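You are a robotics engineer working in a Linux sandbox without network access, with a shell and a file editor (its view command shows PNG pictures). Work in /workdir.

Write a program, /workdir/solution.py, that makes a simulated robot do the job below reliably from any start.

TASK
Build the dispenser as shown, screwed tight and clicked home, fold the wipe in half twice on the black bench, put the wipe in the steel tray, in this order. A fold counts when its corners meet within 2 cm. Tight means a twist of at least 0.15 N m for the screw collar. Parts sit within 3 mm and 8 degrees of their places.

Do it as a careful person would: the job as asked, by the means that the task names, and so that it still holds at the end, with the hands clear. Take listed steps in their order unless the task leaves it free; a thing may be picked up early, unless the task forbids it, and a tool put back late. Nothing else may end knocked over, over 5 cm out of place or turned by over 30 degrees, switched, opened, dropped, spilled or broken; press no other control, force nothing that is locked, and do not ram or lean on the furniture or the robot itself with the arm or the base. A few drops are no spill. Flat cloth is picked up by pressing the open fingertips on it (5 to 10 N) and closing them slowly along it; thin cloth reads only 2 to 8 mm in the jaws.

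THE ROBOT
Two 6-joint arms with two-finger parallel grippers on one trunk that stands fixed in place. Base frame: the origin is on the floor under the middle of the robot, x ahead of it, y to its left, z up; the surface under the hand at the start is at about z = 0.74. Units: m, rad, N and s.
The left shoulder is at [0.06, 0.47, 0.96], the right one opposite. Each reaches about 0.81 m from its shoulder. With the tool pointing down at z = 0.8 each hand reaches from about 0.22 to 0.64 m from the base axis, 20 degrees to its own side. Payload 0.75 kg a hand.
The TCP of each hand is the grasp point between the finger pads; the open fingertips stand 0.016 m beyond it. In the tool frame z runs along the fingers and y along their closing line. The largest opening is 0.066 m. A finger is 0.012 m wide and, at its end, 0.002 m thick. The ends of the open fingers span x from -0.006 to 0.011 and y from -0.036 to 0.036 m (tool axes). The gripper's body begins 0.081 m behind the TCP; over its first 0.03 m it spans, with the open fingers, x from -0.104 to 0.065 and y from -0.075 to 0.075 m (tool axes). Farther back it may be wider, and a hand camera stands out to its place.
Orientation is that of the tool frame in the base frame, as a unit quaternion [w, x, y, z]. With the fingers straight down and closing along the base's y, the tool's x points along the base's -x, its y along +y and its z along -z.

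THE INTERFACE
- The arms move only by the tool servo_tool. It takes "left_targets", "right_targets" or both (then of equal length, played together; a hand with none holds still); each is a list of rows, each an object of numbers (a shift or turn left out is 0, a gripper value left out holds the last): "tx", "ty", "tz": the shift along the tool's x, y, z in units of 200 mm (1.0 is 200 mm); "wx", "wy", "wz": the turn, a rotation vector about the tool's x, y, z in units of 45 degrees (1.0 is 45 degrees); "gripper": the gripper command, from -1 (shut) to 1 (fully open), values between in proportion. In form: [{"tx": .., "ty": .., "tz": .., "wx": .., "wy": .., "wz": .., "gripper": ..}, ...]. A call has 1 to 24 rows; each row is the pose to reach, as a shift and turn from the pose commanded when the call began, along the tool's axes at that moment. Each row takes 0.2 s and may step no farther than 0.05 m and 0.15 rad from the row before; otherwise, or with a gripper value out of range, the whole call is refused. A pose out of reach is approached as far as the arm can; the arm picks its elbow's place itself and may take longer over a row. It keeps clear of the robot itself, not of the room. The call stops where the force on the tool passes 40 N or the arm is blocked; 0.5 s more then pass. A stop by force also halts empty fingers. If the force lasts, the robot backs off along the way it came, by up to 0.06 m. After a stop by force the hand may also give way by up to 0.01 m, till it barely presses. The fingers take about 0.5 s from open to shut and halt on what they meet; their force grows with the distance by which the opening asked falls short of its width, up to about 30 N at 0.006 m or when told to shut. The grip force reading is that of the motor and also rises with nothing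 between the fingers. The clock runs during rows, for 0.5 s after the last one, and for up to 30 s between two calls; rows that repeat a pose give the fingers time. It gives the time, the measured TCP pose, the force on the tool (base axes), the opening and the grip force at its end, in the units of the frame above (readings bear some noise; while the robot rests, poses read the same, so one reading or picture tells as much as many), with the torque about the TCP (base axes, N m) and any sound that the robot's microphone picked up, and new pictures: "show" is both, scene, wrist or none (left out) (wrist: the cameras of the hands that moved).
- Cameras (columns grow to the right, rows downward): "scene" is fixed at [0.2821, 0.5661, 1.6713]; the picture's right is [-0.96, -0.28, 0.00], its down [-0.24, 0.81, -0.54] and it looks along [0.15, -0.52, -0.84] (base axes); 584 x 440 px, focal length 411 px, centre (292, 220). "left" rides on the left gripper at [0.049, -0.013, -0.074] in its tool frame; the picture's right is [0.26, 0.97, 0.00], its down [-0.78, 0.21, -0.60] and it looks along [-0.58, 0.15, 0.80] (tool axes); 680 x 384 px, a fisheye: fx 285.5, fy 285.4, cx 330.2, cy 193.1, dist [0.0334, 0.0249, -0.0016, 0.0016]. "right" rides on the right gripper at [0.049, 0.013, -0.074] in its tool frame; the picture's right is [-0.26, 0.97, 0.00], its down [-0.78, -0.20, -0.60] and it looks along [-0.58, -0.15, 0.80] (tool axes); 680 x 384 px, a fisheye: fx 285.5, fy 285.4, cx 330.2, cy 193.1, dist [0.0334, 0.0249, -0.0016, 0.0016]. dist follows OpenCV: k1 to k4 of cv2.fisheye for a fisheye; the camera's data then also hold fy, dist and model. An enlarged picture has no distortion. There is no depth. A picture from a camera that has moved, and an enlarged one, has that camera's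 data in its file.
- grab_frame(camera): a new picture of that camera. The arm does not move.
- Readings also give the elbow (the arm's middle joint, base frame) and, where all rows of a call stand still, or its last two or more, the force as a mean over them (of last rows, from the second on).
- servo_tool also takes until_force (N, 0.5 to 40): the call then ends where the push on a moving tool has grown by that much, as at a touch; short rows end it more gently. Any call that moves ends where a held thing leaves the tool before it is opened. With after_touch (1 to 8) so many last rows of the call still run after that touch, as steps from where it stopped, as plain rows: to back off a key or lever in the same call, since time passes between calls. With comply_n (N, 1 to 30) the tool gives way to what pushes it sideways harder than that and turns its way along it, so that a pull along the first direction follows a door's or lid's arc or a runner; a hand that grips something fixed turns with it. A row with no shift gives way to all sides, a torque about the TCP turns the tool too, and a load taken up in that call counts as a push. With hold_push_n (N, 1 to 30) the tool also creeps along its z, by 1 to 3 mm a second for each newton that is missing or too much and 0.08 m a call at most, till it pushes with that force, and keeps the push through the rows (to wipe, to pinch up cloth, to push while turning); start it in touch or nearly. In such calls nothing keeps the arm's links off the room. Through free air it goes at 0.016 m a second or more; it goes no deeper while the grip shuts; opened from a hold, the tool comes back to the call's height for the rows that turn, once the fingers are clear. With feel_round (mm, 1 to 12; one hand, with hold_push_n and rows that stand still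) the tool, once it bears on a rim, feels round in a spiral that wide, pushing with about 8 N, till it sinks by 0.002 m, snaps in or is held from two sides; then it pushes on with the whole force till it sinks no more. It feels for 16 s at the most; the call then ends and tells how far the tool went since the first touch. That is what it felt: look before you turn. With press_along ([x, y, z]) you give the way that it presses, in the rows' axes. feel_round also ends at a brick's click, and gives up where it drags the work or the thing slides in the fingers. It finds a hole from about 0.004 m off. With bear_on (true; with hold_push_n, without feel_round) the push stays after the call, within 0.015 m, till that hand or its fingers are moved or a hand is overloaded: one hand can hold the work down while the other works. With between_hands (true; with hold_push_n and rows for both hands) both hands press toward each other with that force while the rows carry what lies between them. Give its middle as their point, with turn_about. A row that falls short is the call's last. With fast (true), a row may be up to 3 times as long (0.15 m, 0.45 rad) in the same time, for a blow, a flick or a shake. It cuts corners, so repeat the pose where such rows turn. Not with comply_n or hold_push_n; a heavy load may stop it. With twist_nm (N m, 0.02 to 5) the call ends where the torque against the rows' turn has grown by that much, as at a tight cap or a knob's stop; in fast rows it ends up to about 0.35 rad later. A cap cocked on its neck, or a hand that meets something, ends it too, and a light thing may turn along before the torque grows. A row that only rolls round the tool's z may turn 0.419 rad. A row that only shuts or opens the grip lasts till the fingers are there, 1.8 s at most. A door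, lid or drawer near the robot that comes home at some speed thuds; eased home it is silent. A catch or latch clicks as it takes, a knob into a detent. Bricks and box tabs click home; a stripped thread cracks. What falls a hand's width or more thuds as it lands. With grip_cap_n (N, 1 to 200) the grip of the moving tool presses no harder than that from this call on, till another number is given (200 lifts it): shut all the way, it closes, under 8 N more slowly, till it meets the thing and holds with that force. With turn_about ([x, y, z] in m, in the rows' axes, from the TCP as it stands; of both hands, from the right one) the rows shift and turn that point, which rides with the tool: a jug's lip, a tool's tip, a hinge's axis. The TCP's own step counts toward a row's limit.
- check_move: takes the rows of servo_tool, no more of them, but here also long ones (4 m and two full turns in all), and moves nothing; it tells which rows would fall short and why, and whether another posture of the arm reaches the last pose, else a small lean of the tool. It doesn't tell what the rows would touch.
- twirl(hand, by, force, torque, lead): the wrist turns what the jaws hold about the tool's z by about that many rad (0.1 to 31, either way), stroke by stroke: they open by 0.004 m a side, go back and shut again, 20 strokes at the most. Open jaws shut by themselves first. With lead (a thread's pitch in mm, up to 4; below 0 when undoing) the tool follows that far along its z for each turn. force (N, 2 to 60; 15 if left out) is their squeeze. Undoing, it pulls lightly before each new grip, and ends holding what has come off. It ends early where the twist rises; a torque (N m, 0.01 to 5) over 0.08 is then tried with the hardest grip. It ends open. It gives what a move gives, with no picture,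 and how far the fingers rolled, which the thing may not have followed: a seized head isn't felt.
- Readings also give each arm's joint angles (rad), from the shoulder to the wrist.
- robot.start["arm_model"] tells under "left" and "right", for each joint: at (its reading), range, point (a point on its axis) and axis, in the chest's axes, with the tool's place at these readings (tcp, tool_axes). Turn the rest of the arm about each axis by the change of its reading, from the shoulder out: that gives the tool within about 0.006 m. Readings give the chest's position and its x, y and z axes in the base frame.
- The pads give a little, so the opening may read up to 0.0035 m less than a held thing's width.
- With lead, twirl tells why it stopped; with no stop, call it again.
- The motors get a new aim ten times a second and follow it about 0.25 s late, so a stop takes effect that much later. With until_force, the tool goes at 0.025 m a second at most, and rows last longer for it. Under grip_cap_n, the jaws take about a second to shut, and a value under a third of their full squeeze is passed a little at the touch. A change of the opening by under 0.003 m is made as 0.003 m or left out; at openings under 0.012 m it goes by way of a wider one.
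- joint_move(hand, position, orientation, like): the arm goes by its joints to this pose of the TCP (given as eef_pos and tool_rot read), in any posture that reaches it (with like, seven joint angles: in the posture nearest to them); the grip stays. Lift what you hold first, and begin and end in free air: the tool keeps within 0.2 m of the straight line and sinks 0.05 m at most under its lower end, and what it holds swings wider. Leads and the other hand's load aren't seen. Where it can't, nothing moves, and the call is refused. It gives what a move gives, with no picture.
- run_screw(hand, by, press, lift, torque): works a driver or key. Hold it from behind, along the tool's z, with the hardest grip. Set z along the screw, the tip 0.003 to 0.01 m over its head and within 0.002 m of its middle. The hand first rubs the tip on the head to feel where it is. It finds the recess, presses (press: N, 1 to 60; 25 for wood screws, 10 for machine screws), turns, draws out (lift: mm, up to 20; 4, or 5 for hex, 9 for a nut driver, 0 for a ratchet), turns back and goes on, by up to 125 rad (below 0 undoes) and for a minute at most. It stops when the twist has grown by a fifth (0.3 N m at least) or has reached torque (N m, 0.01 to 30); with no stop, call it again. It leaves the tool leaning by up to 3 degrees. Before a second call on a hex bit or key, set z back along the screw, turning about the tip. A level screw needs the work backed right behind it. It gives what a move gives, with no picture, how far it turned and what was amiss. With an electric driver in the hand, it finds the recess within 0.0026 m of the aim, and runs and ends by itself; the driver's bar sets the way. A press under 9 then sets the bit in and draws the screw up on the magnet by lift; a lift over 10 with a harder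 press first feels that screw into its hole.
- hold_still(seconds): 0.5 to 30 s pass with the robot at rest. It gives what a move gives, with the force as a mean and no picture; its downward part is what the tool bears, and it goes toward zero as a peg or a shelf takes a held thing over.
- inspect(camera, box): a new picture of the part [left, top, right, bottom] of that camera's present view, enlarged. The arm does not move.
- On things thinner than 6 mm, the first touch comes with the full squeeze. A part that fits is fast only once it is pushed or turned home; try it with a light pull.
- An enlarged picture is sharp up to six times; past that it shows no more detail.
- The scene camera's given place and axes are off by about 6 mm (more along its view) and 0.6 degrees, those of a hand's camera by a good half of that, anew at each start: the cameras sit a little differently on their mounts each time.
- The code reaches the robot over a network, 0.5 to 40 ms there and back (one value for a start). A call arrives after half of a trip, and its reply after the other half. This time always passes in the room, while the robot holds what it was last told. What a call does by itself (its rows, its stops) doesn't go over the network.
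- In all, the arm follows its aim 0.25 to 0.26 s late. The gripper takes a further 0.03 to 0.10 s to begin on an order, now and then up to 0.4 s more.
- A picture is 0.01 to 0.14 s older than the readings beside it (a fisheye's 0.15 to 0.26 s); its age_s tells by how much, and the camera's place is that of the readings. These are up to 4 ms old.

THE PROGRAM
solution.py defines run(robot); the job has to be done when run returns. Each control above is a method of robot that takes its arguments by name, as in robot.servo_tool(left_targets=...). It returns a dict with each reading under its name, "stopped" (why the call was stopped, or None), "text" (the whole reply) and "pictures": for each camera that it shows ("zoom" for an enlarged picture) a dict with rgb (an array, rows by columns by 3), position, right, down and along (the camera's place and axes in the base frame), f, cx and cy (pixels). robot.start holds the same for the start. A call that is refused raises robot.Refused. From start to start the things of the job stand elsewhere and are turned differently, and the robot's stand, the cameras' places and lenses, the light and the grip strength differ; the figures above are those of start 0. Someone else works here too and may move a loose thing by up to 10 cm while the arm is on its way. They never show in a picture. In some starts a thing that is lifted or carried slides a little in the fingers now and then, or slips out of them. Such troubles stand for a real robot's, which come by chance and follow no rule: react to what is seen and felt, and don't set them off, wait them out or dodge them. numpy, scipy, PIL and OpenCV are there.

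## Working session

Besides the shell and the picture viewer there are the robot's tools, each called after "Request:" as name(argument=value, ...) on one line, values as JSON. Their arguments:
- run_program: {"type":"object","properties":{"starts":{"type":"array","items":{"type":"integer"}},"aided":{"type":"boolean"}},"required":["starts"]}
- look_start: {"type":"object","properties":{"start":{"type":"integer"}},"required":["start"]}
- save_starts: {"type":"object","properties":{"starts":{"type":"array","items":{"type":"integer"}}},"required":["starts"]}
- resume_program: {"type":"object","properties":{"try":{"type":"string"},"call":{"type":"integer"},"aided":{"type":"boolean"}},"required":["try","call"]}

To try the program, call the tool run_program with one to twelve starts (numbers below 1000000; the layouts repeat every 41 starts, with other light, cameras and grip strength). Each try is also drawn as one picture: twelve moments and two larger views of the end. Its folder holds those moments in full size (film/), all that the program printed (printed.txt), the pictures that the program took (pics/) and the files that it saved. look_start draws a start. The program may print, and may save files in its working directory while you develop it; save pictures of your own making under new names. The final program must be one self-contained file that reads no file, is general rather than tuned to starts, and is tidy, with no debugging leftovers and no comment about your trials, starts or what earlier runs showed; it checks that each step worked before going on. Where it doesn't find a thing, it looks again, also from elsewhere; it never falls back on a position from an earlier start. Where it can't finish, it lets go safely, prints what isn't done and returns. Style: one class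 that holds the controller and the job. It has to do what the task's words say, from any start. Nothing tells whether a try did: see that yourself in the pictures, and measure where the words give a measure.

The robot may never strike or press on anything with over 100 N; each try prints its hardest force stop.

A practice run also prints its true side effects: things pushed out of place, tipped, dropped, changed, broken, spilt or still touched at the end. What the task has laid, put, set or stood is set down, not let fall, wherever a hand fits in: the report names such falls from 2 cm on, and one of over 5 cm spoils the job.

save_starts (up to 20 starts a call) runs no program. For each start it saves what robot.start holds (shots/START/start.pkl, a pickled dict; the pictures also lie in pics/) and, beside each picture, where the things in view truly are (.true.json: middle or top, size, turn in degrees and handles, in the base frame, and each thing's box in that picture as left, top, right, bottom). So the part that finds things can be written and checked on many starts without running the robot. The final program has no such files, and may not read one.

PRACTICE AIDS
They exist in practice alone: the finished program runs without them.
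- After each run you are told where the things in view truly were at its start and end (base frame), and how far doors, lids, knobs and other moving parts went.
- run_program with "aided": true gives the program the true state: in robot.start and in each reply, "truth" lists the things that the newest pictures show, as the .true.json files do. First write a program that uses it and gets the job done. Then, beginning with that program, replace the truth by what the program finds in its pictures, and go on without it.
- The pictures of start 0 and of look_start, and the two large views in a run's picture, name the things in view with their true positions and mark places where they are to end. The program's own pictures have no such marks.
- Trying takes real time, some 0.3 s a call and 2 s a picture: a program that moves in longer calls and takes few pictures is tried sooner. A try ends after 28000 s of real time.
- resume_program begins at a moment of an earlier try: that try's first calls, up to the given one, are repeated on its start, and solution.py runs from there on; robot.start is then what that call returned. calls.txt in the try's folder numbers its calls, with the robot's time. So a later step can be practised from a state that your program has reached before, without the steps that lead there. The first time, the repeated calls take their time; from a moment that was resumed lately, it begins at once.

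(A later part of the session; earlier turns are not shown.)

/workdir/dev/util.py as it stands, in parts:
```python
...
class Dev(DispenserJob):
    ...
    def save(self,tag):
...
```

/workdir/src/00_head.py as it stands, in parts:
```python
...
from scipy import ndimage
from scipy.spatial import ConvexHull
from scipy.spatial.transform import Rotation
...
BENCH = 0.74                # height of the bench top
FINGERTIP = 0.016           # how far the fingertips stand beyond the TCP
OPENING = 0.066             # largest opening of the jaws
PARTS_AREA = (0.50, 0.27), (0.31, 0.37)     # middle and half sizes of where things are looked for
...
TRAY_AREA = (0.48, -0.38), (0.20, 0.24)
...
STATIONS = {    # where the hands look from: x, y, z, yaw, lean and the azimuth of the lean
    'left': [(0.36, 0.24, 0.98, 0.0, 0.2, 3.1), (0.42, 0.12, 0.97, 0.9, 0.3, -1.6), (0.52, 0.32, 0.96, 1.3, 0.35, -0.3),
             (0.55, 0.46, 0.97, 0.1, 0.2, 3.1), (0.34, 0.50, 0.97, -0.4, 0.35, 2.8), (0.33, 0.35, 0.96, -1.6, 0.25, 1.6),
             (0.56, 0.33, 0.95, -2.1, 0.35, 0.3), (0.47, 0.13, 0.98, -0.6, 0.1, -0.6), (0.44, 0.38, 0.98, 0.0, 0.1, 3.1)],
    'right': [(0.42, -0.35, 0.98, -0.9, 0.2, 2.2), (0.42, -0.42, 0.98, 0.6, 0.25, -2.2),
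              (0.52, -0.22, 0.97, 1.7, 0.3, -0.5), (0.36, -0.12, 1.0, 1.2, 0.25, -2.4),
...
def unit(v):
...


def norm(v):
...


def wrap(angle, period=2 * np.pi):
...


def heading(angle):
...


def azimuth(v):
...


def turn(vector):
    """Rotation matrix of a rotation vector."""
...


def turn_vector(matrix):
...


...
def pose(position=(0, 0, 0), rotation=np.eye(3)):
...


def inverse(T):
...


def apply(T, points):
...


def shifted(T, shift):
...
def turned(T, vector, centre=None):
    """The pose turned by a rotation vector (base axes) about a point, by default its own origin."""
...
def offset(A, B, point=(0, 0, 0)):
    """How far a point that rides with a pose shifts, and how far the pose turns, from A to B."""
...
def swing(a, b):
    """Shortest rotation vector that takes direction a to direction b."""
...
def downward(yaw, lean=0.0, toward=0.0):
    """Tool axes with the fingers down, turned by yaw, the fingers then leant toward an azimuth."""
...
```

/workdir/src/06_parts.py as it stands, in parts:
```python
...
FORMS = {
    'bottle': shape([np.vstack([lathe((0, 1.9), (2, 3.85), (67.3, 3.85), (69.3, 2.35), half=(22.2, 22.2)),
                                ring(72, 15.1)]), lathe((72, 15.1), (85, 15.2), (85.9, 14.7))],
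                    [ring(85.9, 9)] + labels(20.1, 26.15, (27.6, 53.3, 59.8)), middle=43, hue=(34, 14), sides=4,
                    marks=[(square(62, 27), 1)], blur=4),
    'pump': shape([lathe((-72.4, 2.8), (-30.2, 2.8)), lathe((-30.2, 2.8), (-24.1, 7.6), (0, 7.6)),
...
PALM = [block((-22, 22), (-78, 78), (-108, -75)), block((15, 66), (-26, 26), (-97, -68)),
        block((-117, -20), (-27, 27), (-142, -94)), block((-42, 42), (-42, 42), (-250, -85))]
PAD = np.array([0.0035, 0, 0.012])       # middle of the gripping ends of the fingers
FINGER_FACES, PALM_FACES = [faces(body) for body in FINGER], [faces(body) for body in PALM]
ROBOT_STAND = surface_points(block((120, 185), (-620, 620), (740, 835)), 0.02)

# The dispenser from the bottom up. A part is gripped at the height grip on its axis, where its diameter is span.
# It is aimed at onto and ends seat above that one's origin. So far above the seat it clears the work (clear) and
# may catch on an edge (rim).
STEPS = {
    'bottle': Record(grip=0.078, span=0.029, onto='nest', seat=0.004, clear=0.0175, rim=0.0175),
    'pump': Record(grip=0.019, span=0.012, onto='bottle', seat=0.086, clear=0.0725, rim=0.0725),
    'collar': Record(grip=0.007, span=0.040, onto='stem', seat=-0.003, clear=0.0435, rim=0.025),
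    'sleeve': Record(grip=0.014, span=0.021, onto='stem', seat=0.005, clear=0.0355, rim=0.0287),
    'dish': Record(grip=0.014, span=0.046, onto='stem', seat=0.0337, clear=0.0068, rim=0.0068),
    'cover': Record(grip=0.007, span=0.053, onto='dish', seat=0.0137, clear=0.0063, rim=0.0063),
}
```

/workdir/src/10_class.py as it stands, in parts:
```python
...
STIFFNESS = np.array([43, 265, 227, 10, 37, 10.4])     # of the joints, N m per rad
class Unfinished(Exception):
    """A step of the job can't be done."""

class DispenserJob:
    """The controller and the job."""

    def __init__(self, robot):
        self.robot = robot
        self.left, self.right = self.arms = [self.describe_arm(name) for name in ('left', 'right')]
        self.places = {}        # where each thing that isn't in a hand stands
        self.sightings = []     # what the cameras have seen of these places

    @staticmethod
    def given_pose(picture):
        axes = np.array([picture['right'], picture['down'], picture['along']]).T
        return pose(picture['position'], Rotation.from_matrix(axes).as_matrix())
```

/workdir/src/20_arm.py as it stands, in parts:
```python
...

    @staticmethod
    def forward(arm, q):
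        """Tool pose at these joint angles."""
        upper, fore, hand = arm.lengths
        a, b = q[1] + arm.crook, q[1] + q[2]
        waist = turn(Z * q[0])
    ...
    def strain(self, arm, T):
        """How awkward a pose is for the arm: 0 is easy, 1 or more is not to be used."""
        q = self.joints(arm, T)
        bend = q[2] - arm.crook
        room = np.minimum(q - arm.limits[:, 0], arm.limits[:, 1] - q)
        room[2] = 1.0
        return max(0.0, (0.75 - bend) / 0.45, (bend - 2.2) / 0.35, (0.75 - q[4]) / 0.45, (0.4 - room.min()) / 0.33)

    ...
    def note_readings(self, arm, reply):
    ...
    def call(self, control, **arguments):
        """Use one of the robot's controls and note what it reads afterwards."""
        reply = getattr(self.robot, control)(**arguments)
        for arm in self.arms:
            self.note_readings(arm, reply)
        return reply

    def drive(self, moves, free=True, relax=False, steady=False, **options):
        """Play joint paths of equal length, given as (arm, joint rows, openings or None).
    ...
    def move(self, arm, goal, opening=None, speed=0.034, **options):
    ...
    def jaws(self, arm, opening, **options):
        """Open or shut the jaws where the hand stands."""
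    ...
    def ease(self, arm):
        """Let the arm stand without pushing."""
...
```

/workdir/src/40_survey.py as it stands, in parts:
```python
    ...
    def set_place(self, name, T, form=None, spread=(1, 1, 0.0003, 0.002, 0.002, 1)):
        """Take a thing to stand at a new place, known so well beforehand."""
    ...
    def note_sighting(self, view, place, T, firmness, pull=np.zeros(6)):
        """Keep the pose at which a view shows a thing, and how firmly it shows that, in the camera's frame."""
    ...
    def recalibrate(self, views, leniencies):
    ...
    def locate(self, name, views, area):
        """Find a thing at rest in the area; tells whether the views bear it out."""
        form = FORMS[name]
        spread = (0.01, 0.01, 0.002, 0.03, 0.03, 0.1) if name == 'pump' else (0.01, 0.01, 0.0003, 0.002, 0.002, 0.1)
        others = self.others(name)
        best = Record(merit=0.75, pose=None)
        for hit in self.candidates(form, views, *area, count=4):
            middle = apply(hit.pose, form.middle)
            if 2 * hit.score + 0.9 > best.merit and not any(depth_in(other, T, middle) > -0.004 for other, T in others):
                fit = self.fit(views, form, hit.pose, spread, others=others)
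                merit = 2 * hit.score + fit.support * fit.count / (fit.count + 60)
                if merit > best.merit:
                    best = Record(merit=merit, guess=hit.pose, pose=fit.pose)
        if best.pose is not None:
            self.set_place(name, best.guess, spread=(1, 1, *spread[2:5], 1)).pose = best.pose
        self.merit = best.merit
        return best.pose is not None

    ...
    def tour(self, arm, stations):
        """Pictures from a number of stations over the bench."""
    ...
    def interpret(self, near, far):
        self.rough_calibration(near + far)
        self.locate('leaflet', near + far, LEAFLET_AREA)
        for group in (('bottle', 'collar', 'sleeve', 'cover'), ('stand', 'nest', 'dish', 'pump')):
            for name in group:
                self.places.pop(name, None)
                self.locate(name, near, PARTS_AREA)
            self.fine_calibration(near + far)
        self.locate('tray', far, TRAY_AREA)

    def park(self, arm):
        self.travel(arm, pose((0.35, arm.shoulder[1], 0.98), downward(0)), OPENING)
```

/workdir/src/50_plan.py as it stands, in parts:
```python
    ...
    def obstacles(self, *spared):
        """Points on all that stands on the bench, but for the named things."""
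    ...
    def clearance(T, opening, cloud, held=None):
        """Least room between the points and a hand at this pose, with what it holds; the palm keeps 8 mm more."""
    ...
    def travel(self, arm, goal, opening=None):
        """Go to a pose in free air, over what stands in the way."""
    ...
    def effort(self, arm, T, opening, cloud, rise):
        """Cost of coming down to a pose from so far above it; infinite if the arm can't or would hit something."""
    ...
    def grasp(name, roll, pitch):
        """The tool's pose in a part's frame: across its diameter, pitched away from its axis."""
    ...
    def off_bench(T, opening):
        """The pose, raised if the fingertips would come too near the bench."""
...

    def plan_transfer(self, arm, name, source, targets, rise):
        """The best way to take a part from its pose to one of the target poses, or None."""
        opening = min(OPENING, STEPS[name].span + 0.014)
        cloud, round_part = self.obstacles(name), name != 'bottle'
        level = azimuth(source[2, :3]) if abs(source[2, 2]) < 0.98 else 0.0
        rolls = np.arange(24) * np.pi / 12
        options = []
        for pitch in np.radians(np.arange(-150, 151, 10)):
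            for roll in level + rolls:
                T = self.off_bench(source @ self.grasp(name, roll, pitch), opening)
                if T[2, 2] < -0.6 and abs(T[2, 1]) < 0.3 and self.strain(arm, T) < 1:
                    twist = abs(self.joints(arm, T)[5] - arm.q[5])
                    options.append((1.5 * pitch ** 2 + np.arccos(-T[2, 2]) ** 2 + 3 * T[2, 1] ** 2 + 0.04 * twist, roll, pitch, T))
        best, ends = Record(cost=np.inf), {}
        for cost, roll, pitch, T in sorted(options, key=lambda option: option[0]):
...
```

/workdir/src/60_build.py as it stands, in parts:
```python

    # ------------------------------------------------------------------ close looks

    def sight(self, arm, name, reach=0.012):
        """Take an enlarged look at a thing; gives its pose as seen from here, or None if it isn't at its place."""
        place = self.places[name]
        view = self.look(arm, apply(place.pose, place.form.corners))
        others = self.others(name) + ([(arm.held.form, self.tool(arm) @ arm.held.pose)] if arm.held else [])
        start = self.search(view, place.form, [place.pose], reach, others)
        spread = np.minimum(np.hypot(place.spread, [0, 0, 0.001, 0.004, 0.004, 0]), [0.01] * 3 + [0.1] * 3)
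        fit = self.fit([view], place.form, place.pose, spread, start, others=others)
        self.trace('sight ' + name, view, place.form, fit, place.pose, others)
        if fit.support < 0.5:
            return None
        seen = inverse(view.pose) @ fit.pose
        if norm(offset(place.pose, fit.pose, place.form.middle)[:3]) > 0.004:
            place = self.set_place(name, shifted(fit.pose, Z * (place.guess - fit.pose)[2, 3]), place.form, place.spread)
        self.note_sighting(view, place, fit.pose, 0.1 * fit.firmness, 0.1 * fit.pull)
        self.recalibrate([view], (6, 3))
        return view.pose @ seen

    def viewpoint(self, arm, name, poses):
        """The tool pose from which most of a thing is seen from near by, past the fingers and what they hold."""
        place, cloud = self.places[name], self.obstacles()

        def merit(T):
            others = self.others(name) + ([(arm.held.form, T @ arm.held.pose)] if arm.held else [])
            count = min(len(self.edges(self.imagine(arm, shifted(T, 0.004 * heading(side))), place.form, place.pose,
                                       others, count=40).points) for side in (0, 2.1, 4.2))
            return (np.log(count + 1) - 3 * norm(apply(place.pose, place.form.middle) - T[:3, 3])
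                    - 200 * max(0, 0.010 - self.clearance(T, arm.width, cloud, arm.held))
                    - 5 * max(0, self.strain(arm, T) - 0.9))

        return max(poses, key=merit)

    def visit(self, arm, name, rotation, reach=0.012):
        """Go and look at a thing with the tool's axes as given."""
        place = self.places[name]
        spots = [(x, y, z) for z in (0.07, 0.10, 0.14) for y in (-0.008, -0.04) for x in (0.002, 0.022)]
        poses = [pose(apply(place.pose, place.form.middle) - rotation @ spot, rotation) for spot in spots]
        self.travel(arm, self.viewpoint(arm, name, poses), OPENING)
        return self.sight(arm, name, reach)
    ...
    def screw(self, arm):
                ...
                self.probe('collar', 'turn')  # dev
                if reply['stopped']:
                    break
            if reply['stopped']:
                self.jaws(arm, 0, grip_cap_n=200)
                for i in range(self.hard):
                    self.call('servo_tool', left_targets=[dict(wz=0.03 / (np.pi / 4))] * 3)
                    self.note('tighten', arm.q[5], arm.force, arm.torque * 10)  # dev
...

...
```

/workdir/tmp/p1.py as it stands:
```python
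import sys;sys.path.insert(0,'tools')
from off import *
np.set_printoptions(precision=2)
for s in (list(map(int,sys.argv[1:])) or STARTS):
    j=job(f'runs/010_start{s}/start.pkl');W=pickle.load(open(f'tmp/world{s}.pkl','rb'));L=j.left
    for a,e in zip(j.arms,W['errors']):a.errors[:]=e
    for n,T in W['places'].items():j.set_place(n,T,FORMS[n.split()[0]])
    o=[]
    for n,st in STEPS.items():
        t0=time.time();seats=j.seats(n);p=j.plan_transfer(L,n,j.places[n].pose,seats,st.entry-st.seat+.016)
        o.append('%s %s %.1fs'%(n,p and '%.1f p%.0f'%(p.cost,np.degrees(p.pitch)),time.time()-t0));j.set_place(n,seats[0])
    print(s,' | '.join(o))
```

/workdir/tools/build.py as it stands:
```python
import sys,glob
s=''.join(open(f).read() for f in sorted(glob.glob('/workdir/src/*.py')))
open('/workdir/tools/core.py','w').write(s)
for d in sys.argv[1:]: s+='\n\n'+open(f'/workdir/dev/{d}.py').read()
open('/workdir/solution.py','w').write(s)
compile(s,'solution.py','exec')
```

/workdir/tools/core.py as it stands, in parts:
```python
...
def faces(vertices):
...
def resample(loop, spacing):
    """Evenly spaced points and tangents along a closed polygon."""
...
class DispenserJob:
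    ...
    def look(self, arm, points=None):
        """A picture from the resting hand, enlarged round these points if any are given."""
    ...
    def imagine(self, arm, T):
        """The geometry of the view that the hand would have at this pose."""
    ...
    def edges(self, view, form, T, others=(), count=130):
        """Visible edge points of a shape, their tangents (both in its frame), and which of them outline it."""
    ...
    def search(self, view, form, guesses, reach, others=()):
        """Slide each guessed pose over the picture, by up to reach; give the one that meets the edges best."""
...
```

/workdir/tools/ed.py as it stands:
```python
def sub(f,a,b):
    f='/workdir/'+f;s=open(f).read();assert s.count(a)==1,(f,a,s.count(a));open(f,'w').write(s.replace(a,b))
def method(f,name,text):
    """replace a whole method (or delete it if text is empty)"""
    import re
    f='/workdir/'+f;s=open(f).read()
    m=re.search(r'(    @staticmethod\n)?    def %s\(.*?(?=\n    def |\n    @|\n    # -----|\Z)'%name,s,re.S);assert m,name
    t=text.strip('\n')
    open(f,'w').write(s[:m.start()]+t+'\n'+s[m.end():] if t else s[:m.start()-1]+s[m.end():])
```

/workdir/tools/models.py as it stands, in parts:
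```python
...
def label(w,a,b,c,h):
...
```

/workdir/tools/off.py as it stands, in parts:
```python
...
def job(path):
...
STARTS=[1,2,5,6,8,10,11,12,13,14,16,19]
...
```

```bash
cd /workdir && python - <<'EOF'
import sys;sys.path.insert(0,'tools')
from ed import *
A='src/20_arm.py'
sub(A,"(0.75 - bend) / 0.45","(0.85 - bend) / 0.4")
method(A,'settle','''
    def nudge(self, arm, point, shift):
        """Shift a point of the tool a little by three joints alone; friction keeps the others just where they are."""
        here, joints = self.tool(arm), np.eye(6)[[1, 3, 4]]
        effect = np.array([offset(here, self.tool(arm, arm.q + 1e-3 * joint), point)[:3] for joint in joints]) * 1e3
        change = np.linalg.solve(effect @ effect.T + 4e-4 * np.eye(3), effect @ shift) @ joints
        shares = np.linspace(0, 1, int(norm(shift) / 0.003) + 2)[1:]
        return self.drive([(arm, arm.q + np.outer(shares, change), None)], free=False, relax=True, steady=True)

    def settle(self, arm, goal, point, tolerance=0.0005):
        """Bring a point of the tool, which is near its place, right there."""
        for _ in range(5):
            miss = apply(goal, point) - apply(self.tool(arm), point)
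            self.note('settle', miss)  # dev
            if norm(miss[:2]) < tolerance and abs(miss[2]) < 0.0018:
                break
            if norm(miss[:2]) < 0.0035:
                self.nudge(arm, point, miss * [1, 1, abs(miss[2]) > 0.0012])
            else:
                self.move(arm, goal, speed=0.015, relax=True)
''')
sub(A,"""        for arm in self.arms:
            self.note_readings(arm, reply)
        return reply
""","""        self.sounds += str(reply.get('heard') or '')
        for arm in self.arms:
            self.note_readings(arm, reply)
        return reply
""")
sub(A,"""            if reply['stopped']:
                break
        return reply
""","""            if reply['stopped']:
                break
        for arm, _, _ in plans:
            self.check_grip(arm, reply)
        return reply
""")
method(A,'loading','''
    def loading(self, arm, point, force=0.0, twist=0.0):
        """How far to aim each joint ahead for a point of the tool to bear straight down and to twist clockwise."""
        here = self.tool(arm)
        effect = np.array([offset(here, self.tool(arm, arm.q - nudge), point) for nudge in 1e-4 * np.eye(6)]) * 1e4
        return (force * effect[:, 2] + twist * effect[:, 5]) / STIFFNESS
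''')
method(A,'press','''
    def press(self, arm, point, force, twist=0.0):
        """Load what the tool touches or holds."""
        shares = np.r_[np.linspace(0, 1, int(force / 3) + 2)[1:], 1]
        path = arm.q + np.outer(shares, self.loading(arm, point, force, twist))
        return self.drive([(arm, path, None)], free=False, steady=True)
''')
C='src/10_class.py'
sub(C,'''class DispenserJob:''','''class Mishap(Exception):
    """Something has gone wrong that another attempt may put right."""


class DispenserJob:''')
sub(C,"""of these places
""","""of these places
        self.missing = {}       # where things that have gone astray were last
        self.sounds = ''        # what the microphone has picked up during the present step
""")
sub('src/06_parts.py',"FINGER_FACES, PALM","TIP = np.array([0.004, 0, FINGERTIP])    # middle of the fingertips\nFINGER_FACES, PALM")
Q='src/50_plan.py'
sub(Q,"""options.append((1.5 * pitch ** 2 + np.arccos(-T[2, 2]) ** 2 + 3 * T[2, 1] ** 2 + 0.04 * twist, roll, pitch, T))""",
"""cost = 1.5 * pitch ** 2 + end_on + np.arccos(-T[2, 2]) ** 2 + 3 * T[2, 1] ** 2 + 0.04 * twist
                    options.append((cost, roll, pitch, T))""")
sub(Q,"""            for roll in level + rolls:
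""","""            end_on = 0.8 * np.exp(-((pitch - 0.5) / 0.22) ** 2)     # seen along its axis, a part's tilt doesn't show
            for roll in level + rolls:
""")
open('src/60_build.py','w').write('''
    # ------------------------------------------------------------------ close looks

    def hiders(self, arm, name, tool):
        """What may hide a thing from the hand at this pose; the parts on which it is stacked don't."""
        middle = apply(self.places[name].pose, self.places[name].form.middle)
        gaps = {other: middle - apply(place.pose, place.form.middle) for other, place in self.places.items()}
        below = [other for other, gap in gaps.items() if norm(gap[:2]) < 0.012 and gap[2] > 0 and other != 'nest']
        return self.others(name, *below) + ([(arm.held.form, tool @ arm.held.pose)] if arm.held else [])

    def sight(self, arm, name, reach=0.012):
        """Take an enlarged look at a thing; gives its pose as seen from here, or None if it isn't at its place."""
        place = self.places[name]
        view = self.look(arm, apply(place.pose, place.form.corners))
        others = self.hiders(arm, name, self.tool(arm))
        start = self.search(view, place.form, [place.pose], reach, others)
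        spread = np.minimum(np.hypot(place.spread, [0, 0, 0.001, 0.003, 0.003, 0]), [0.01] * 3 + [0.1] * 3)
        fit = self.fit([view], place.form, place.pose, spread, start, others=others)
        self.trace('sight ' + name, view, place.form, fit, place.pose, others)  # dev
        if fit.support < 0.45:
            return None
        seen = inverse(view.pose) @ fit.pose
        if norm(offset(place.pose, fit.pose, place.form.middle)[:3]) > 0.004:
            place = self.renew_place(name, fit.pose)
        self.note_sighting(view, place, fit.pose, 0.1 * fit.firmness, 0.1 * fit.pull)
        self.recalibrate([view], (6, 3))
        return view.pose @ seen

    def renew_place(self, name, T=None):
        """A thing has been stirred or moved, so that earlier sightings no longer tell where it is."""
        place = self.places[name]
        T = place.pose if T is None else T
        return self.set_place(name, shifted(T, Z * (place.guess - T)[2, 3]), place.form, place.spread)

    def viewpoint(self, arm, name, poses):
        """The tool pose from which most of a thing is seen from near by, past the fingers and what they hold."""
        place, cloud = self.places[name], self.obstacles()

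        def merit(T):
            views = [self.imagine(arm, shifted(T, 0.004 * heading(side))) for side in (0, 2.1, 4.2)]
            others = self.hiders(arm, name, T)
            count = min(len(self.edges(view, place.form, place.pose, others, count=40).points) for view in views)
            return (np.log(count + 1) - 3 * norm(apply(place.pose, place.form.middle) - T[:3, 3])
                    - 200 * max(0, 0.010 - self.clearance(T, arm.width, cloud, arm.held))
                    - 10 * max(0, self.strain(arm, T) - 0.9))

        return max(poses, key=merit)

    def visit(self, arm, name, rotation):
        """Go and look at a thing, with the tool's axes as given."""
        place = self.places[name]
        top = apply(place.pose, place.form.middle)
        top[2] = apply(place.pose, place.form.corners)[:, 2].max()
        spots = [(x, y, z) for z in (0.045, 0.08, 0.12) for y in (-0.004, -0.035) for x in (0.002, 0.022)]
        if arm.width < OPENING - 0.004:
            self.jaws(arm, OPENING)
        self.travel(arm, self.viewpoint(arm, name, [pose(top - rotation @ spot, rotation) for spot in spots]))
        return self.sight(arm, name)

    def check_held(self, arm):
        """Measure how the part sits in the fingers."""
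        held = arm.held
        view = self.look(arm, apply(self.tool(arm) @ held.pose, held.form.corners))
        tool = self.tool(arm, view.q)
        guess = tool @ held.pose
        pivots = [turned(guess, tool[:3, 1] * angle, apply(tool, PAD)) for angle in (0, -0.08, 0.08, -0.16, 0.16)]
        start = self.search(view, held.form, pivots, 0.008)
        fit = self.fit([view], held.form, guess, (0.004, 0.002, 0.004, 0.03, 0.15, 0.05), start, tool[:3, :3])
        self.trace('held ' + held.name, view, held.form, fit, guess)  # dev
        if fit.support > 0.45:
            held.pose = inverse(tool) @ fit.pose

    # ------------------------------------------------------------------ things gone astray

    def lose(self, name, reason, last=None):
        """Give up a thing's place and with it the present attempt."""
        place = self.places.pop(name, None)
        self.missing[name] = place.pose[:3, 3] if last is None else last
        raise Mishap(f'the {name} {reason}')

    def check_grip(self, arm, reply):
        """End the attempt if the held part has left the fingers."""
        if arm.held and (arm.width < STEPS[arm.held.name].span - 0.007 or 'left the tool' in str(reply['stopped'])):
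            name, last, arm.held = arm.held.name, self.tool(arm)[:3, 3], None
            self.probe(name, 'slipped')  # dev
            self.jaws(arm, self.opening(name))
            self.rise(arm, 0.05)
            self.lose(name, 'slipped out of the fingers', last)

    def find(self, name):
        """Look for a thing round the spot where it was last, then over all that side of the bench."""
        arm, views = self.left, []
        if name in self.missing:
            way = (self.missing[name] - arm.shoulder)[:2]
            spot = arm.shoulder[:2] + unit(way) * np.clip(norm(way) - 0.02, 0.3, 0.54)
            lean = np.clip((norm(way) - 0.42) * 2.2, 0.1, 0.6)
            views = self.tour(arm, [(*spot + 0.05 * side * heading(azimuth(way) + np.pi / 2)[:2], 0.9,
                                     azimuth(way) + 0.8 * side, lean, azimuth(way)) for side in (-1, 0, 1)])
            if self.locate(name, views, (self.missing[name], 0.14)):
                return
        if not self.locate(name, views + self.tour(arm, STATIONS['left']), PARTS_AREA):
            raise Mishap(f'the {name} is nowhere to be seen')

    def persist(self, step, *arguments, attempts=6):
        """Try a step till it works."""
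        for attempt in range(1, attempts + 1):
            try:
                return step(*arguments)
            except Mishap as mishap:
                self.note('MISHAP', mishap)  # dev
                if attempt == attempts:
                    raise Unfinished(mishap) from None
                print(f'Trying again: {mishap}.')

    # ------------------------------------------------------------------ handling parts

    def rise(self, arm, height):
        self.move(arm, shifted(self.tool(arm), Z * height), speed=0.015, free=False)

    def lower(self, arm, goal, heights):
        """Sink through these heights over a pose; gives the height reached, or that at which the hand is held up."""
        for height in heights:
            self.move(arm, shifted(goal, Z * height), speed=0.006, free=False, steady=True)
            reached = offset(goal, self.tool(arm), PAD)[2]
            self.note('lower', height, offset(goal, self.tool(arm), PAD)[:3], arm.force[2])  # dev
            if reached > height + 0.005:
                break
        return reached

    def pick(self, arm, name, plan):
        """Take a part off the bench by the planned grasp."""
        source, point = self.places[name].pose, Z * STEPS[name].grip
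        self.note('plan', name, plan.cost, plan.pitch, self.joints(arm, plan.start), self.joints(arm, plan.end))  # dev
        seen = self.visit(arm, name, plan.start[:3, :3])
        if seen is None:
            self.lose(name, 'has been moved')
        shift = offset(source, seen, point)[:3]
        if norm(shift) > 0.007:
            raise Mishap(f'the {name} has been moved')
        goal = self.off_bench(shifted(turned(plan.start, swing(source[:3, 2], seen[:3, 2]), apply(source, point)), shift),
                              plan.opening)
        self.travel(arm, shifted(goal, Z * 0.028), plan.opening)
        if self.lower(arm, goal, (0.012, 0)) < 0.005:
            self.settle(arm, goal, PAD, 0.0018)
            self.jaws(arm, 0, grip_cap_n=200)
        self.note('gripped', arm.width, offset(goal, self.tool(arm), PAD))  # dev
        if abs(arm.width - STEPS[name].span) > 0.004:
            self.let_go(arm, plan.opening)
            self.lose(name, 'was not between the fingers')
        arm.held = Record(name=name, form=self.places.pop(name).form, pose=inverse(self.tool(arm)) @ seen)
        arm.held.pose[1, 3] -= apply(arm.held.pose, point)[1]
        self.rise(arm, 0.03)

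    def let_go(self, arm, opening):
        """Stop pushing, open the jaws and draw the hand clear."""
        arm.held = None
        self.ease(arm)
        self.jaws(arm, opening)
        self.rise(arm, 0.035)

    def delivery(self, arm, targets, rise):
        """The best of the tool poses that bring the held part to one of the target poses, or None."""
        cloud, opening = self.obstacles(), self.opening(arm.held.name)
        poses = [target @ inverse(arm.held.pose) for target in targets]
        costs = [self.effort(arm, T, opening, cloud, rise) + 0.04 * np.abs(self.joints(arm, T) - arm.q)[3:].sum()
                 for T in poses]
        return poses[np.argmin(costs)] if min(costs) < np.inf else None

    def free_spots(self, arm, name):
        """The two roomiest spots, within easy reach, on the part of the bench where the parts stood."""
        grid = np.mgrid[0.25:0.7:0.02, -0.1:0.7:0.02].reshape(2, -1).T
        grid = grid[(np.c_[grid, np.ones(len(grid))] @ self.ground.T).max(1) < -0.01]
        corners = np.array([self.places[f'corner {i}'].pose[:3, 3] for i in range(4)])
        cloud = np.vstack([self.obstacles(name), resample(corners, 0.02)[0]])
        room = np.minimum(cKDTree(cloud[:, :2]).query(grid)[0], 0.12)
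        merit = room - 0.25 * np.abs(norm(grid - arm.shoulder[:2]) - 0.42)
        first = grid[merit.argmax()]
        second = grid[(merit - (norm(grid - first) < 0.08)).argmax()]
        return [np.r_[first, BENCH], np.r_[second, BENCH]]

    def resting_poses(self, name, spot, yaws):
        rolls = (0, np.pi) if name == 'pump' else (0,)
        return [pose(spot, turn(Z * yaw)) @ FORMS[name].rest @ pose(rotation=turn(Z * roll)) for yaw in yaws for roll in rolls]

    def set_down(self, arm, goal):
        """Put the held part on the bench with the tool at about this pose."""
        held = arm.held
        self.travel(arm, shifted(goal, Z * 0.03))
        self.check_held(arm)
        goal = shifted(goal, Z * (BENCH - apply(goal @ held.pose, held.form.corners)[:, 2].min()))
        self.lower(arm, self.off_bench(goal, arm.width), (0.01, -0.001))
        part = self.tool(arm) @ held.pose
        self.let_go(arm, self.opening(held.name))
        yaw = azimuth(part[:, 2 if held.name == 'pump' else 0])
        self.set_place(held.name, self.resting_poses(held.name, [*part[:2, 3], BENCH], [yaw])[0])

    def shift_part(self, arm, name, limit):
        """Move a part to where it is easier to take, if both moves together cost less than the limit."""
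        seats, rise = self.seats(name), STEPS[name].clear + 0.016
        yaws = np.arange(12) * np.pi / 6
        stops = [self.resting_poses(name, spot, group) for spot in self.free_spots(arm, name)
                 for group in (yaws[:, None] if name == 'pump' else [yaws])]
        onward = [(plan.cost, targets) for targets in stops if (plan := self.plan_transfer(arm, name, targets[0], seats, rise))]
        for cost, targets in sorted(onward, key=lambda option: option[0]):
            plan = cost < limit and self.plan_transfer(arm, name, self.places[name].pose, targets, 0.04, upright=0)
            if plan:
                self.pick(arm, name, plan)
                self.set_down(arm, plan.end)
                return True
        return False

    # ------------------------------------------------------------------ the dispenser

    def seats(self, name):
        """The poses in which a part may end."""
        step = STEPS[name]
        base = self.places[step.onto].pose
        turns = azimuth(base[:, 0]) + np.arange(4) * np.pi / 2 if name == 'bottle' else np.arange(24) * np.pi / 12
        return [pose(base[:3, 3] + Z * step.seat, turn(Z * angle)) for angle in turns]

    def tool_for(self, arm, rotation, origin, yaw=None):
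        """The tool pose, with axes near these, that holds the part upright at this place."""
        part = rotation @ arm.held.pose[:3, :3]
        part = turn(swing(part[:, 2], Z)) @ part
        if yaw is not None:
            part = turn(Z * wrap(yaw - azimuth(part[:, 0]), np.pi / 2)) @ part
        return pose(origin, part) @ inverse(arm.held.pose)

    def line_up(self, arm, rotation):
        """Look at the work and at the held part from close by; gives the tool pose that seats the part."""
        name = arm.held.name
        step, place = STEPS[name], self.places[STEPS[name].onto]
        yaw = azimuth(place.pose[:, 0]) if name == 'bottle' else None
        above = self.tool_for(arm, rotation, place.pose[:3, 3] + Z * (step.seat + step.clear + 0.016), yaw)
        asides = [Z * 0] + [far * heading(side) for far in (0.018, 0.032, 0.05) for side in np.arange(8) * np.pi / 4]
        self.travel(arm, self.viewpoint(arm, step.onto, [shifted(above, aside) for aside in asides]))
        base = self.sight(arm, step.onto, 0.008)
        base = place.pose if base is None else base
        self.check_held(arm)
        top = apply(base, Z * place.form.corners[:, 2].max())
        return self.tool_for(arm, rotation, np.r_[top[:2], base[2, 3] + step.seat], yaw)

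    def insert(self, arm, rotation):
        """Bring the held part down onto its seat, lifting it and lining it up anew if it catches."""
        name = arm.held.name
        step = STEPS[name]
        for attempt in range(6):
            goal = shifted(self.line_up(arm, rotation), heading(attempt * np.pi / 2) * 0.0012 * (attempt > 1))
            above, ready = shifted(goal, Z * (step.clear + 0.014)), shifted(goal, Z * (step.rim + 0.004))
            nose = apply(arm.held.pose, Z * arm.held.form.corners[:, 2].min())
            self.travel(arm, above)
            self.move(arm, ready, speed=0.008, relax=True)
            self.settle(arm, ready, nose, step.play / 3)
            self.probe(name, 'over')  # dev
            inside = max(step.rim - 0.008, -0.002)
            self.nudge(arm, nose, offset(self.tool(arm), shifted(goal, Z * inside), nose)[:3])
            reached = offset(goal, self.tool(arm), nose)[2]
            self.note('nudged', inside, offset(goal, self.tool(arm), nose), arm.force[2])  # dev
            if reached < inside + 0.0055:
                reached = self.lower(arm, goal, np.arange(-0.002, inside - 0.005, 0.015)[::-1].tolist() or [-0.002])
            self.probe(name, 'down')  # dev
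            if reached < 0.0045:
                return goal
            self.move(arm, above, speed=0.008, free=False)
            self.stir()
        raise Mishap(f'the {name} would not go on')

    def stir(self):
        """The bottle is loose in the nest: after a touch, all that is built may stand a little differently."""
        for name in self.built:
            self.renew_place('stem' if name == 'pump' else name)

    def push_home(self, arm, name, goal):
        """Press a push fit till it snaps: first in the grip, then with the fingertips on its middle."""
        held, rotation = arm.held, goal[:3, :3]
        for force in (10, 17):
            if not self.sounds:
                self.press(arm, held.pose[:3, 3], force)
                self.note('press', force, offset(goal, self.tool(arm), PAD), arm.force)  # dev
                self.probe(name, 'pressed')  # dev
        top = apply(self.tool(arm) @ held.pose, Z * STEPS[name].floor)
        self.let_go(arm, self.opening(name))
        if not self.sounds:
            self.jaws(arm, 0)
            touch = pose(top - rotation @ TIP, rotation)
            self.move(arm, shifted(touch, Z * 0.012), speed=0.01, relax=True)
            self.settle(arm, shifted(touch, Z * 0.012), TIP, 0.001)
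            self.lower(arm, touch, (0.003, -0.003))
            for force in (18, 25, 31):
                if not self.sounds:
                    self.press(arm, TIP, force)
                    self.note('press top', force, offset(touch, self.tool(arm), TIP), arm.force)  # dev
                    self.probe(name, 'pressed')  # dev
            self.ease(arm)
            self.rise(arm, 0.03)

    def fit_part(self, name):
        """Put the next part in its place and see that it is there."""
        arm, step = self.left, STEPS[name]
        for needed in (step.onto, name):
            if needed not in self.places:
                self.find(needed)
        for last_chance in (False, True):
            plan = self.plan_transfer(arm, name, self.places[name].pose, self.seats(name), step.clear + 0.016)
            if last_chance or (plan and plan.cost < 6) or not self.shift_part(arm, name, plan.cost - 2 if plan else np.inf):
                break
        if not plan:
            self.lose(name, "can't be reached where it is")
        self.pick(arm, name, plan)
        self.sounds = ''
        goal = self.insert(arm, plan.end[:3, :3])
        part = self.tool(arm) @ arm.held.pose
        if step.floor:
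            self.push_home(arm, name, goal)
        else:
            self.let_go(arm, plan.opening)
        self.stir()
        height = self.places[step.onto].guess[2, 3] + step.seat
        self.set_place(name, pose([*part[:2, 3], height], turn(Z * azimuth(part[:, 0]))), spread=(1, 1, 0.003, 0.004, 0.004, 1))
        seen = self.visit(arm, name, self.easy_rotation(arm, part[:3, 3]))
        self.probe(name, 'done')  # dev
        if name == 'pump':
            self.set_place('stem', pose([*self.places.pop('pump').pose[:2, 3], height]), spread=(1, 1, 0.0003, 0.01, 0.01, 1))
        self.built.append(name)

    def easy_rotation(self, arm, point):
        """Tool axes that suit the arm over a point, with the wrist rolled about as it is now."""
        way = (point - arm.shoulder)[:2]
        return downward(azimuth(way) - np.clip(arm.q[5], -2.3, 2.3), np.clip((norm(way) - 0.42) * 2.4, -0.3, 0.6), azimuth(way))

    def plan_stroke(self, arm):
        """The longest stroke round the collar that the arm has room for: its first tool axes and its angle."""
        centre, cloud = self.places['collar'].pose[:3, 3] + Z * 0.0055, self.obstacles('collar', 'bottle')
        first, best = azimuth(centre - arm.shoulder) + 2.7, (0.0, None)
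        for pitch in (0, 0.2, 0.35, 0.5, 0.65):
            rotations = [turn(Z * (first - 0.1 * i)) @ downward(0, pitch) for i in range(55)]
            poses = [pose(centre - R @ HUB, R) for R in rotations]
            usable = [max(self.strain(arm, T), self.strain(arm, shifted(T, Z * 0.03)) - 0.2) < 0.75
                      and self.clearance(T, OPENING, cloud) > 0.004 for T in poses]
            for run, in ndimage.find_objects(ndimage.label(usable)[0]):
                angle = 0.1 * (run.stop - run.start - 1)
                if angle > 1.15 * best[0]:
                    best = (angle, rotations[run.start])
        if best[0] < 0.3:
            raise Unfinished('the arm has no room to turn the collar')
        return best

    def stroke(self, arm, angle, rotation):
        """Turn the collar on with a light grip and, where it stops, tighten it; tells whether it is tight."""
        seen = self.visit(arm, 'collar', rotation)
        centre = (self.places['collar'].pose if seen is None else seen)[:3, 3] + Z * 0.0055
        goal = pose(centre - rotation @ HUB, rotation)
        self.travel(arm, shifted(goal, Z * 0.025))
        self.move(arm, goal, 0.056, speed=0.01, relax=True)
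        self.settle(arm, goal, HUB, 0.001)
        self.jaws(arm, 0, grip_cap_n=12)
        if abs(arm.width - STEPS['collar'].span) > 0.004:
            self.let_go(arm, 0.056)
            raise Mishap('the collar was not between the fingers')
        start, load = self.tool(arm), self.loading(arm, HUB, force=3)
        angles = np.linspace(0, angle, int(angle / 0.1) + 2)[1:]
        path = [self.joints(arm, shifted(turned(goal, -Z * a, centre), -Z * LEAD * a)) + load for a in angles]
        reply = self.drive([(arm, path, None)], free=False, steady=rotation[2, 2] < -0.999, twist_nm=0.18)
        done = wrap(-turn_vector(self.tool(arm)[:3, :3] @ start[:3, :3].T)[2] - 2.8) + 2.8
        self.note('turn', angle, rotation[2, 2], done, offset(goal, self.tool(arm), HUB)[:3], arm.force, arm.torque[2])  # dev
        self.probe('collar', 'turn')  # dev
        tight = False
        if reply['stopped']:
            self.jaws(arm, 0, grip_cap_n=200)
            for _ in range(10):
                if not tight:
                    self.press(arm, HUB, 3, twist=0.55)
                    self.note('tighten', offset(goal, self.tool(arm), HUB), arm.force, arm.torque[2])  # dev
                    tight = arm.torque[2] > 0.42
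            self.probe('collar', 'tight')  # dev
        self.let_go(arm, 0.056)
        place = self.places['collar']
        place.guess[2, 3] = max(place.guess[2, 3] - LEAD * done, self.places['stem'].guess[2, 3] + COLLAR_HOME)
        self.stir()
        return tight

    def screw_collar(self):
        """Screw the collar down stroke by stroke, and see that it is tight only once it is right down."""
        arm = self.left
        angle, rotation = self.plan_stroke(arm)
        if not any(self.stroke(arm, angle, rotation) for _ in range(int(16 / angle) + 2)):
            raise Mishap('the collar does not get tight')
        seen = self.visit(arm, 'collar', self.easy_rotation(arm, self.places['collar'].pose[:3, 3]))
        self.probe('collar', 'screwed')  # dev
        if seen is None or seen[2, 3] > self.places['stem'].guess[2, 3] + COLLAR_HOME + 0.0035:
            raise Mishap('the collar has jammed before it was down')

    def build_dispenser(self):
        for name in STEPS:
            self.persist(self.fit_part, name)
            if name == 'collar':
                self.persist(self.screw_collar, attempts=3)
            self.save(name)  # dev

    def note(self, *words): pass  # dev
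    def trace(self, *words): pass  # dev
    def probe(self, *words): pass  # dev
''')
P='src/06_parts.py'
s=open(P).read();s=s[:s.index('# The dispenser from the bottom up')]+'''# The dispenser from the bottom up. A part is gripped at the height grip on its axis, where its diameter is span.
# It is aimed at onto, to within play, and ends seat above that one's origin. So far above the seat it clears the work
# (clear) and may catch on an edge (rim). A push fit is pressed at the height floor.
STEPS = {
    'bottle': Record(grip=0.078, span=0.029, onto='nest', play=0.003, seat=0.004, clear=0.0175, rim=0.0175, floor=None),
    'pump': Record(grip=0.019, span=0.012, onto='bottle', play=0.006, seat=0.086, clear=0.0725, rim=0.0725, floor=None),
    'collar': Record(grip=0.007, span=0.040, onto='stem', play=0.0018, seat=-0.003, clear=0.0435, rim=0.025, floor=None),
    'sleeve': Record(grip=0.014, span=0.021, onto='stem', play=0.0016, seat=0.005, clear=0.0355, rim=0.0287, floor=None),
    'dish': Record(grip=0.014, span=0.046, onto='stem', play=0.0015, seat=0.0337, clear=0.0068, rim=0.0068, floor=0.0135),
    'cover': Record(grip=0.007, span=0.053, onto='dish', play=0.002, seat=0.0137, clear=0.0063, rim=0.0063, floor=0.0147),
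}
LEAD = 0.003 / (2 * np.pi)      # how far the collar sinks for each radian
COLLAR_HOME = -0.009            # its height over the pump's origin when it is right down

''';open(P,'w').write(s)
sub(P,"TIP = ","HUB = np.array([0, 0, 0.012])            # the point between them that stays put when the wrist rolls\nTIP = ")
sub(C,"        self.sounds","        self.built = []         # the parts that are in their places\n        self.ground = None      # outline of the part of the bench where they stood\n        self.sounds")
sub('src/00_head.py',"import ConvexHull","import ConvexHull, cKDTree")
sub(Q,"""    def plan_transfer(self, arm, name, source, targets, rise):""","""    @staticmethod
    def opening(name):
        return min(OPENING, STEPS[name].span + 0.015)

    def plan_transfer(self, arm, name, source, targets, rise, upright=1.5):""")
sub(Q,"opening = min(OPENING, STEPS[name].span + 0.014)","opening = self.opening(name)")
sub(Q,"cost = 1.5 * pitch","cost = upright * pitch")
sub('src/40_survey.py',"""        self.locate('tray', far, TRAY_AREA)
""","""        self.locate('tray', far, TRAY_AREA)
        self.ground = faces(np.array([place.pose[:2, 3] for name, place in self.places.items() if name in (*STEPS, 'nest', 'stand')]))
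""")
sub('src/40_survey.py',"        self.merit = best.merit\n","        self.note('locate', name, best.merit, best.pose is not None and best.pose[:3, 3])  # dev\n")
open('tmp/p1.py','w').write('''import sys;sys.path.insert(0,'tools')
from off import *
np.set_printoptions(precision=2)
def world(s):
    j=job(f'runs/010_start{s}/start.pkl');W=pickle.load(open(f'tmp/world{s}.pkl','rb'))
    for a,e in zip(j.arms,W['errors']):a.errors[:]=e
    for n,T in W['places'].items():j.set_place(n,T,FORMS[n.split()[0]])
    j.ground = faces(np.array([place.pose[:2, 3] for name, place in j.places.items() if name in (*STEPS, 'nest', 'stand')]));return j
if __name__=='__main__':
  for s in (list(map(int,sys.argv[1:])) or STARTS):
    j=world(s);L=j.left;o=[]
    def pick(arm,n,p):o.append('SHIFT %.1f p%.0f to %s'%(p.cost,np.degrees(p.pitch),p.end[:2,3]));j.set_place(n,p.end@inverse(p.start)@j.places[n].pose)
    j.pick=pick;j.set_down=lambda *a:None
    for n,st in STEPS.items():
        t0=time.time();seats=j.seats(n);p=j.plan_transfer(L,n,j.places[n].pose,seats,st.clear+.016)
        if not(p and p.cost<6) and j.shift_part(L,n,p.cost-2 if p else np.inf):p=j.plan_transfer(L,n,j.places[n].pose,seats,st.clear+.016)
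        o.append('%s %s %.0fs'%(n[:4],p and '%.1f p%.0f'%(p.cost,np.degrees(p.pitch)),time.time()-t0));j.set_place(n,seats[0])
        if n=='pump':j.set_place('stem',j.places.pop(n).pose)
        if n=='collar':a,R=j.plan_stroke(L);o.append('stroke %.1f %.0f'%(a,np.degrees(np.arccos(-R[2,2]))))
    print(s,' | '.join(o))
''')
EOF
python tools/build.py; export OMP_NUM_THREADS=1 OPENBLAS_NUM_THREADS=1; python tmp/p1.py
```

```text
1 bott 0.3 p0 0s | SHIFT 1.4 p-90 to [0.48 0.38] | pump 2.5 p-40 8s | coll 1.5 p-20 0s | stroke 5.4 0 | slee 1.6 p0 1s | dish 0.5 p0 1s | cove 0.9 p-10 1s
2 bott 0.3 p0 0s | pump 3.5 p-70 0s | coll 4.0 p-40 0s | stroke 5.4 0 | slee 1.7 p0 1s | dish 0.7 p-10 1s | cove 3.5 p-40 0s
5 bott 0.4 p0 1s | SHIFT 2.2 p-100 to [0.41 0.44] | pump 2.2 p-50 9s | coll 1.0 p0 1s | stroke 5.4 0 | slee 1.4 p0 1s | dish 0.7 p-10 1s | cove 0.8 p0 1s
6 bott 0.6 p-20 0s | pump 2.8 p60 0s | coll 1.0 p-20 1s | stroke 2.3 11 | slee 4.5 p-40 0s | dish 0.9 p-20 0s | cove 4.3 p10 1s
8 bott 0.3 p0 0s | SHIFT 2.1 p90 to [0.46 0.39] | pump 2.5 p-40 9s | coll 0.8 p-10 1s | stroke 5.4 0 | slee 2.6 p-30 1s | dish 0.9 p-10 1s | cove 1.0 p-10 1s
10 bott 0.4 p0 0s | pump 3.1 p50 0s | coll 0.9 p-10 1s | stroke 5.4 0 | slee 3.0 p-30 1s | dish 0.8 p-10 1s | cove 1.2 p10 1s
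11 bott 0.3 p0 0s | pump 2.5 p-50 0s | coll 0.9 p10 1s | stroke 5.4 0 | slee 1.4 p0 1s | dish 0.7 p-10 1s | cove 1.0 p0 1s
12 bott 0.3 p0 0s | pump 2.4 p-40 0s | coll 0.8 p10 1s | stroke 5.4 0 | slee 2.8 p-30 1s | dish 0.5 p0 0s | cove 1.0 p10 1s
13 bott 0.6 p-20 0s | pump None 8s | coll 1.0 p-20 0s | stroke 2.6 29 | slee 2.3 p-20 1s | dish 0.9 p-20 1s | cove 1.2 p-20 1s
14 bott 0.3 p0 0s | pump None 10s | coll 2.2 p-20 1s | stroke 5.4 0 | slee 1.4 p0 1s | dish 1.0 p-20 1s | cove 0.9 p-10 1s
16 bott 1.1 p-30 0s | pump 2.2 p50 0s | coll 0.9 p0 1s | stroke 5.4 0 | slee 2.6 p-10 1s | dish 0.6 p0 1s | cove None 2s
19 bott 0.3 p0 0s | pump 2.2 p-50 0s | coll 0.7 p0 1s | stroke 5.4 0 | slee 4.1 p-30 0s | dish 2.0 p-20 1s | cove 2.8 p-20 0s
```

```bash
cd /workdir && sed -i 's/ and abs(T\[2, 1\]) < 0.3 and/ and/' src/50_plan.py && python tools/build.py && export OMP_NUM_THREADS=1 OPENBLAS_NUM_THREADS=1; python tmp/p1.py 1 5 8 13 14; cat > tmp/p2.py <<'EOF'
import sys;sys.path.insert(0,'tmp')
from p1 import *
for s,n in((16,'cover'),(6,'cover'),(19,'sleeve'),(14,'pump')):
    j=world(s);L=j.left;src=j.places[n].pose;op=j.opening(n);R=[]
    print(s,n,src[:3,3],norm((src[:3,3]-L.shoulder)[:2]))
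    for pitch in np.radians(np.arange(-150,151,10)):
        for roll in np.arange(24)*np.pi/12:
            T=j.off_bench(src@j.grasp(n,roll,pitch),op)
            if T[2,2]<-0.5 and j.strain(L,T)<1.2:
                rooms={k:j.clearance(T,op,apply(p.pose,p.form.skin)) for k,p in j.places.items() if k!=n and p.form.bodies};k=min(rooms,key=rooms.get)
                R.append((-rooms[k],'p%.0f r%.0f strain %.2f up %.2f room %.1f %s'%(np.degrees(pitch),np.degrees(roll),j.strain(L,T),j.strain(L,shifted(T,Z*.07)),rooms[k]*1000,k)))
    for r in sorted(R)[:5]:print('   ',r[1])
EOF
python tmp/p2.py
```

```text
1 bott 0.3 p0 1s | SHIFT 1.4 p-90 to [0.48 0.38] | pump 2.5 p-40 10s | coll 1.5 p-20 0s | stroke 5.4 0 | slee 1.6 p0 1s | dish 0.5 p0 1s | cove 0.9 p-10 1s
5 bott 0.4 p0 1s | pump 5.6 p70 1s | coll 1.0 p0 1s | stroke 5.4 0 | slee 1.4 p0 1s | dish 0.7 p-10 1s | cove 0.8 p0 1s
8 bott 0.3 p0 0s | SHIFT 2.1 p90 to [0.46 0.39] | pump 2.5 p-40 11s | coll 0.8 p-10 1s | stroke 5.4 0 | slee 2.6 p-30 1s | dish 0.9 p-10 0s | cove 1.0 p-10 1s
13 bott 0.6 p-20 0s | pump None 8s | coll 1.0 p-20 0s | stroke 2.6 29 | slee 2.3 p-20 1s | dish 0.9 p-20 1s | cove 1.2 p-20 1s
14 bott 0.3 p0 0s | pump None 13s | coll 2.2 p-20 0s | stroke 5.4 0 | slee 1.4 p0 1s | dish 1.0 p-20 1s | cove 0.9 p-10 1s
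16 cover [0.68 0.1  0.74] 0.7210852613832321
    p-50 r345 strain 1.09 up 0.66 room 5.3 leaflet
    p-50 r330 strain 1.18 up 0.95 room 2.2 sleeve
    p-50 r315 strain 1.09 up 0.65 room -6.7 sleeve
    p-60 r345 strain 1.05 up 0.97 room -12.4 leaflet
    p-60 r315 strain 1.05 up 0.94 room -14.4 sleeve
6 cover [0.57 0.16 0.74] 0.593755449632881
    p0 r60 strain 1.02 up 1.15 room 26.0 pump
    p-10 r60 strain 1.08 up 1.22 room 25.1 pump
    p-10 r45 strain 0.90 up 0.89 room 24.7 pump
    p0 r45 strain 1.04 up 1.19 room 24.3 pump
    p10 r240 strain 1.10 up 1.25 room 21.7 pump
19 sleeve [0.66 0.16 0.74] 0.6793215682938153
    p-40 r15 strain 1.12 up 0.80 room 27.1 leaflet
    p-30 r0 strain 1.05 up 0.95 room 24.5 nest
    p-30 r315 strain 0.94 up 0.76 room 24.3 cover
    p-30 r345 strain 0.87 up 0.64 room 21.7 cover
    p-30 r330 strain 0.84 up 0.58 room 20.7 cover
14 pump [0.58 0.09 0.75] 0.6373816283847817
    p-90 r15 strain 0.95 up 1.06 room 37.1 collar
    p-80 r15 strain 0.83 up 0.87 room 34.5 nest
    p80 r195 strain 0.84 up 0.90 room 34.5 nest
    p70 r195 strain 0.81 up 0.81 room 32.7 nest
    p-70 r15 strain 0.82 up 0.80 room 32.6 dish
```

```bash
cd /workdir && sed -i 's/(0.75 - q\[4\]) \/ 0.45/(0.7 - q[4]) \/ 0.52/' src/20_arm.py && python tools/build.py && export OMP_NUM_THREADS=1 OPENBLAS_NUM_THREADS=1; cat > tmp/p2.py <<'EOF'
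import sys;sys.path.insert(0,'tmp')
from p1 import *
for s in(13,14):
    j=world(s);L=j.left;j.set_place('bottle',j.seats('bottle')[0]);n='pump'
    for spot in j.free_spots(L,n):
        print(s,spot,[(p and round(p.cost,1),q and round(q.cost,1)) for y in np.arange(12)*np.pi/6 for t in [j.resting_poses(n,spot,[y])] for p in [j.plan_transfer(L,n,t[0],j.seats(n),.09)] for q in [j.plan_transfer(L,n,j.places[n].pose,t,.04,0)]])
    print(j.places[n].pose)
EOF
python tmp/p2.py | sed 's/np.float64//g'; python tmp/p1.py 16 6
```

```text
13 [0.53 0.32 0.74] [((3.6), None), ((3.0), None), ((2.5), None), ((2.2), None), ((2.5), None), ((3.0), None), ((2.9), None), ((2.4), None), ((2.3), None), ((2.6), None), ((3.1), None), ((3.6), None)]
13 [0.45 0.3  0.74] [((2.6), None), ((2.2), None), ((2.3), None), ((2.3), None), ((2.6), None), ((3.4), None), ((2.8), None), ((2.3), None), ((2.2), None), ((2.3), None), ((2.5), None), ((2.9), None)]
[[ 0.12  0.62  0.77  0.67]
 [-0.1   0.78 -0.61  0.08]
 [-0.99  0.    0.16  0.75]
 [ 0.    0.    0.    1.  ]]
14 [0.43 0.28 0.74] [((3.0), None), ((2.6), None), ((2.3), None), ((2.3), None), ((2.6), None), ((3.4), None), ((2.6), None), ((2.4), None), ((3.0), None), ((3.7), None), ((3.6), None), ((3.1), None)]
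14 [0.35 0.2  0.74] [((3.5), None), ((2.8), None), ((2.3), None), ((2.4), None), ((3.0), None), ((3.3), None), ((2.6), None), ((2.3), None), ((2.3), None), ((2.6), None), ((3.1), None), ((3.8), None)]
[[-0.11  0.69 -0.71  0.58]
 [-0.11 -0.72 -0.68  0.09]
 [-0.99  0.    0.16  0.75]
 [ 0.    0.    0.    1.  ]]
16 bott 1.1 p-30 0s | pump 2.2 p50 0s | coll 0.7 p0 1s | stroke 5.4 0 | slee 2.6 p-10 1s | dish 0.5 p0 1s | cove None 2s
6 bott 0.6 p-20 1s | pump 2.7 p50 1s | coll 0.9 p-20 1s | stroke 2.3 11 | slee 4.5 p-40 1s | dish 0.9 p-20 1s | cove 4.0 p-50 1s
```

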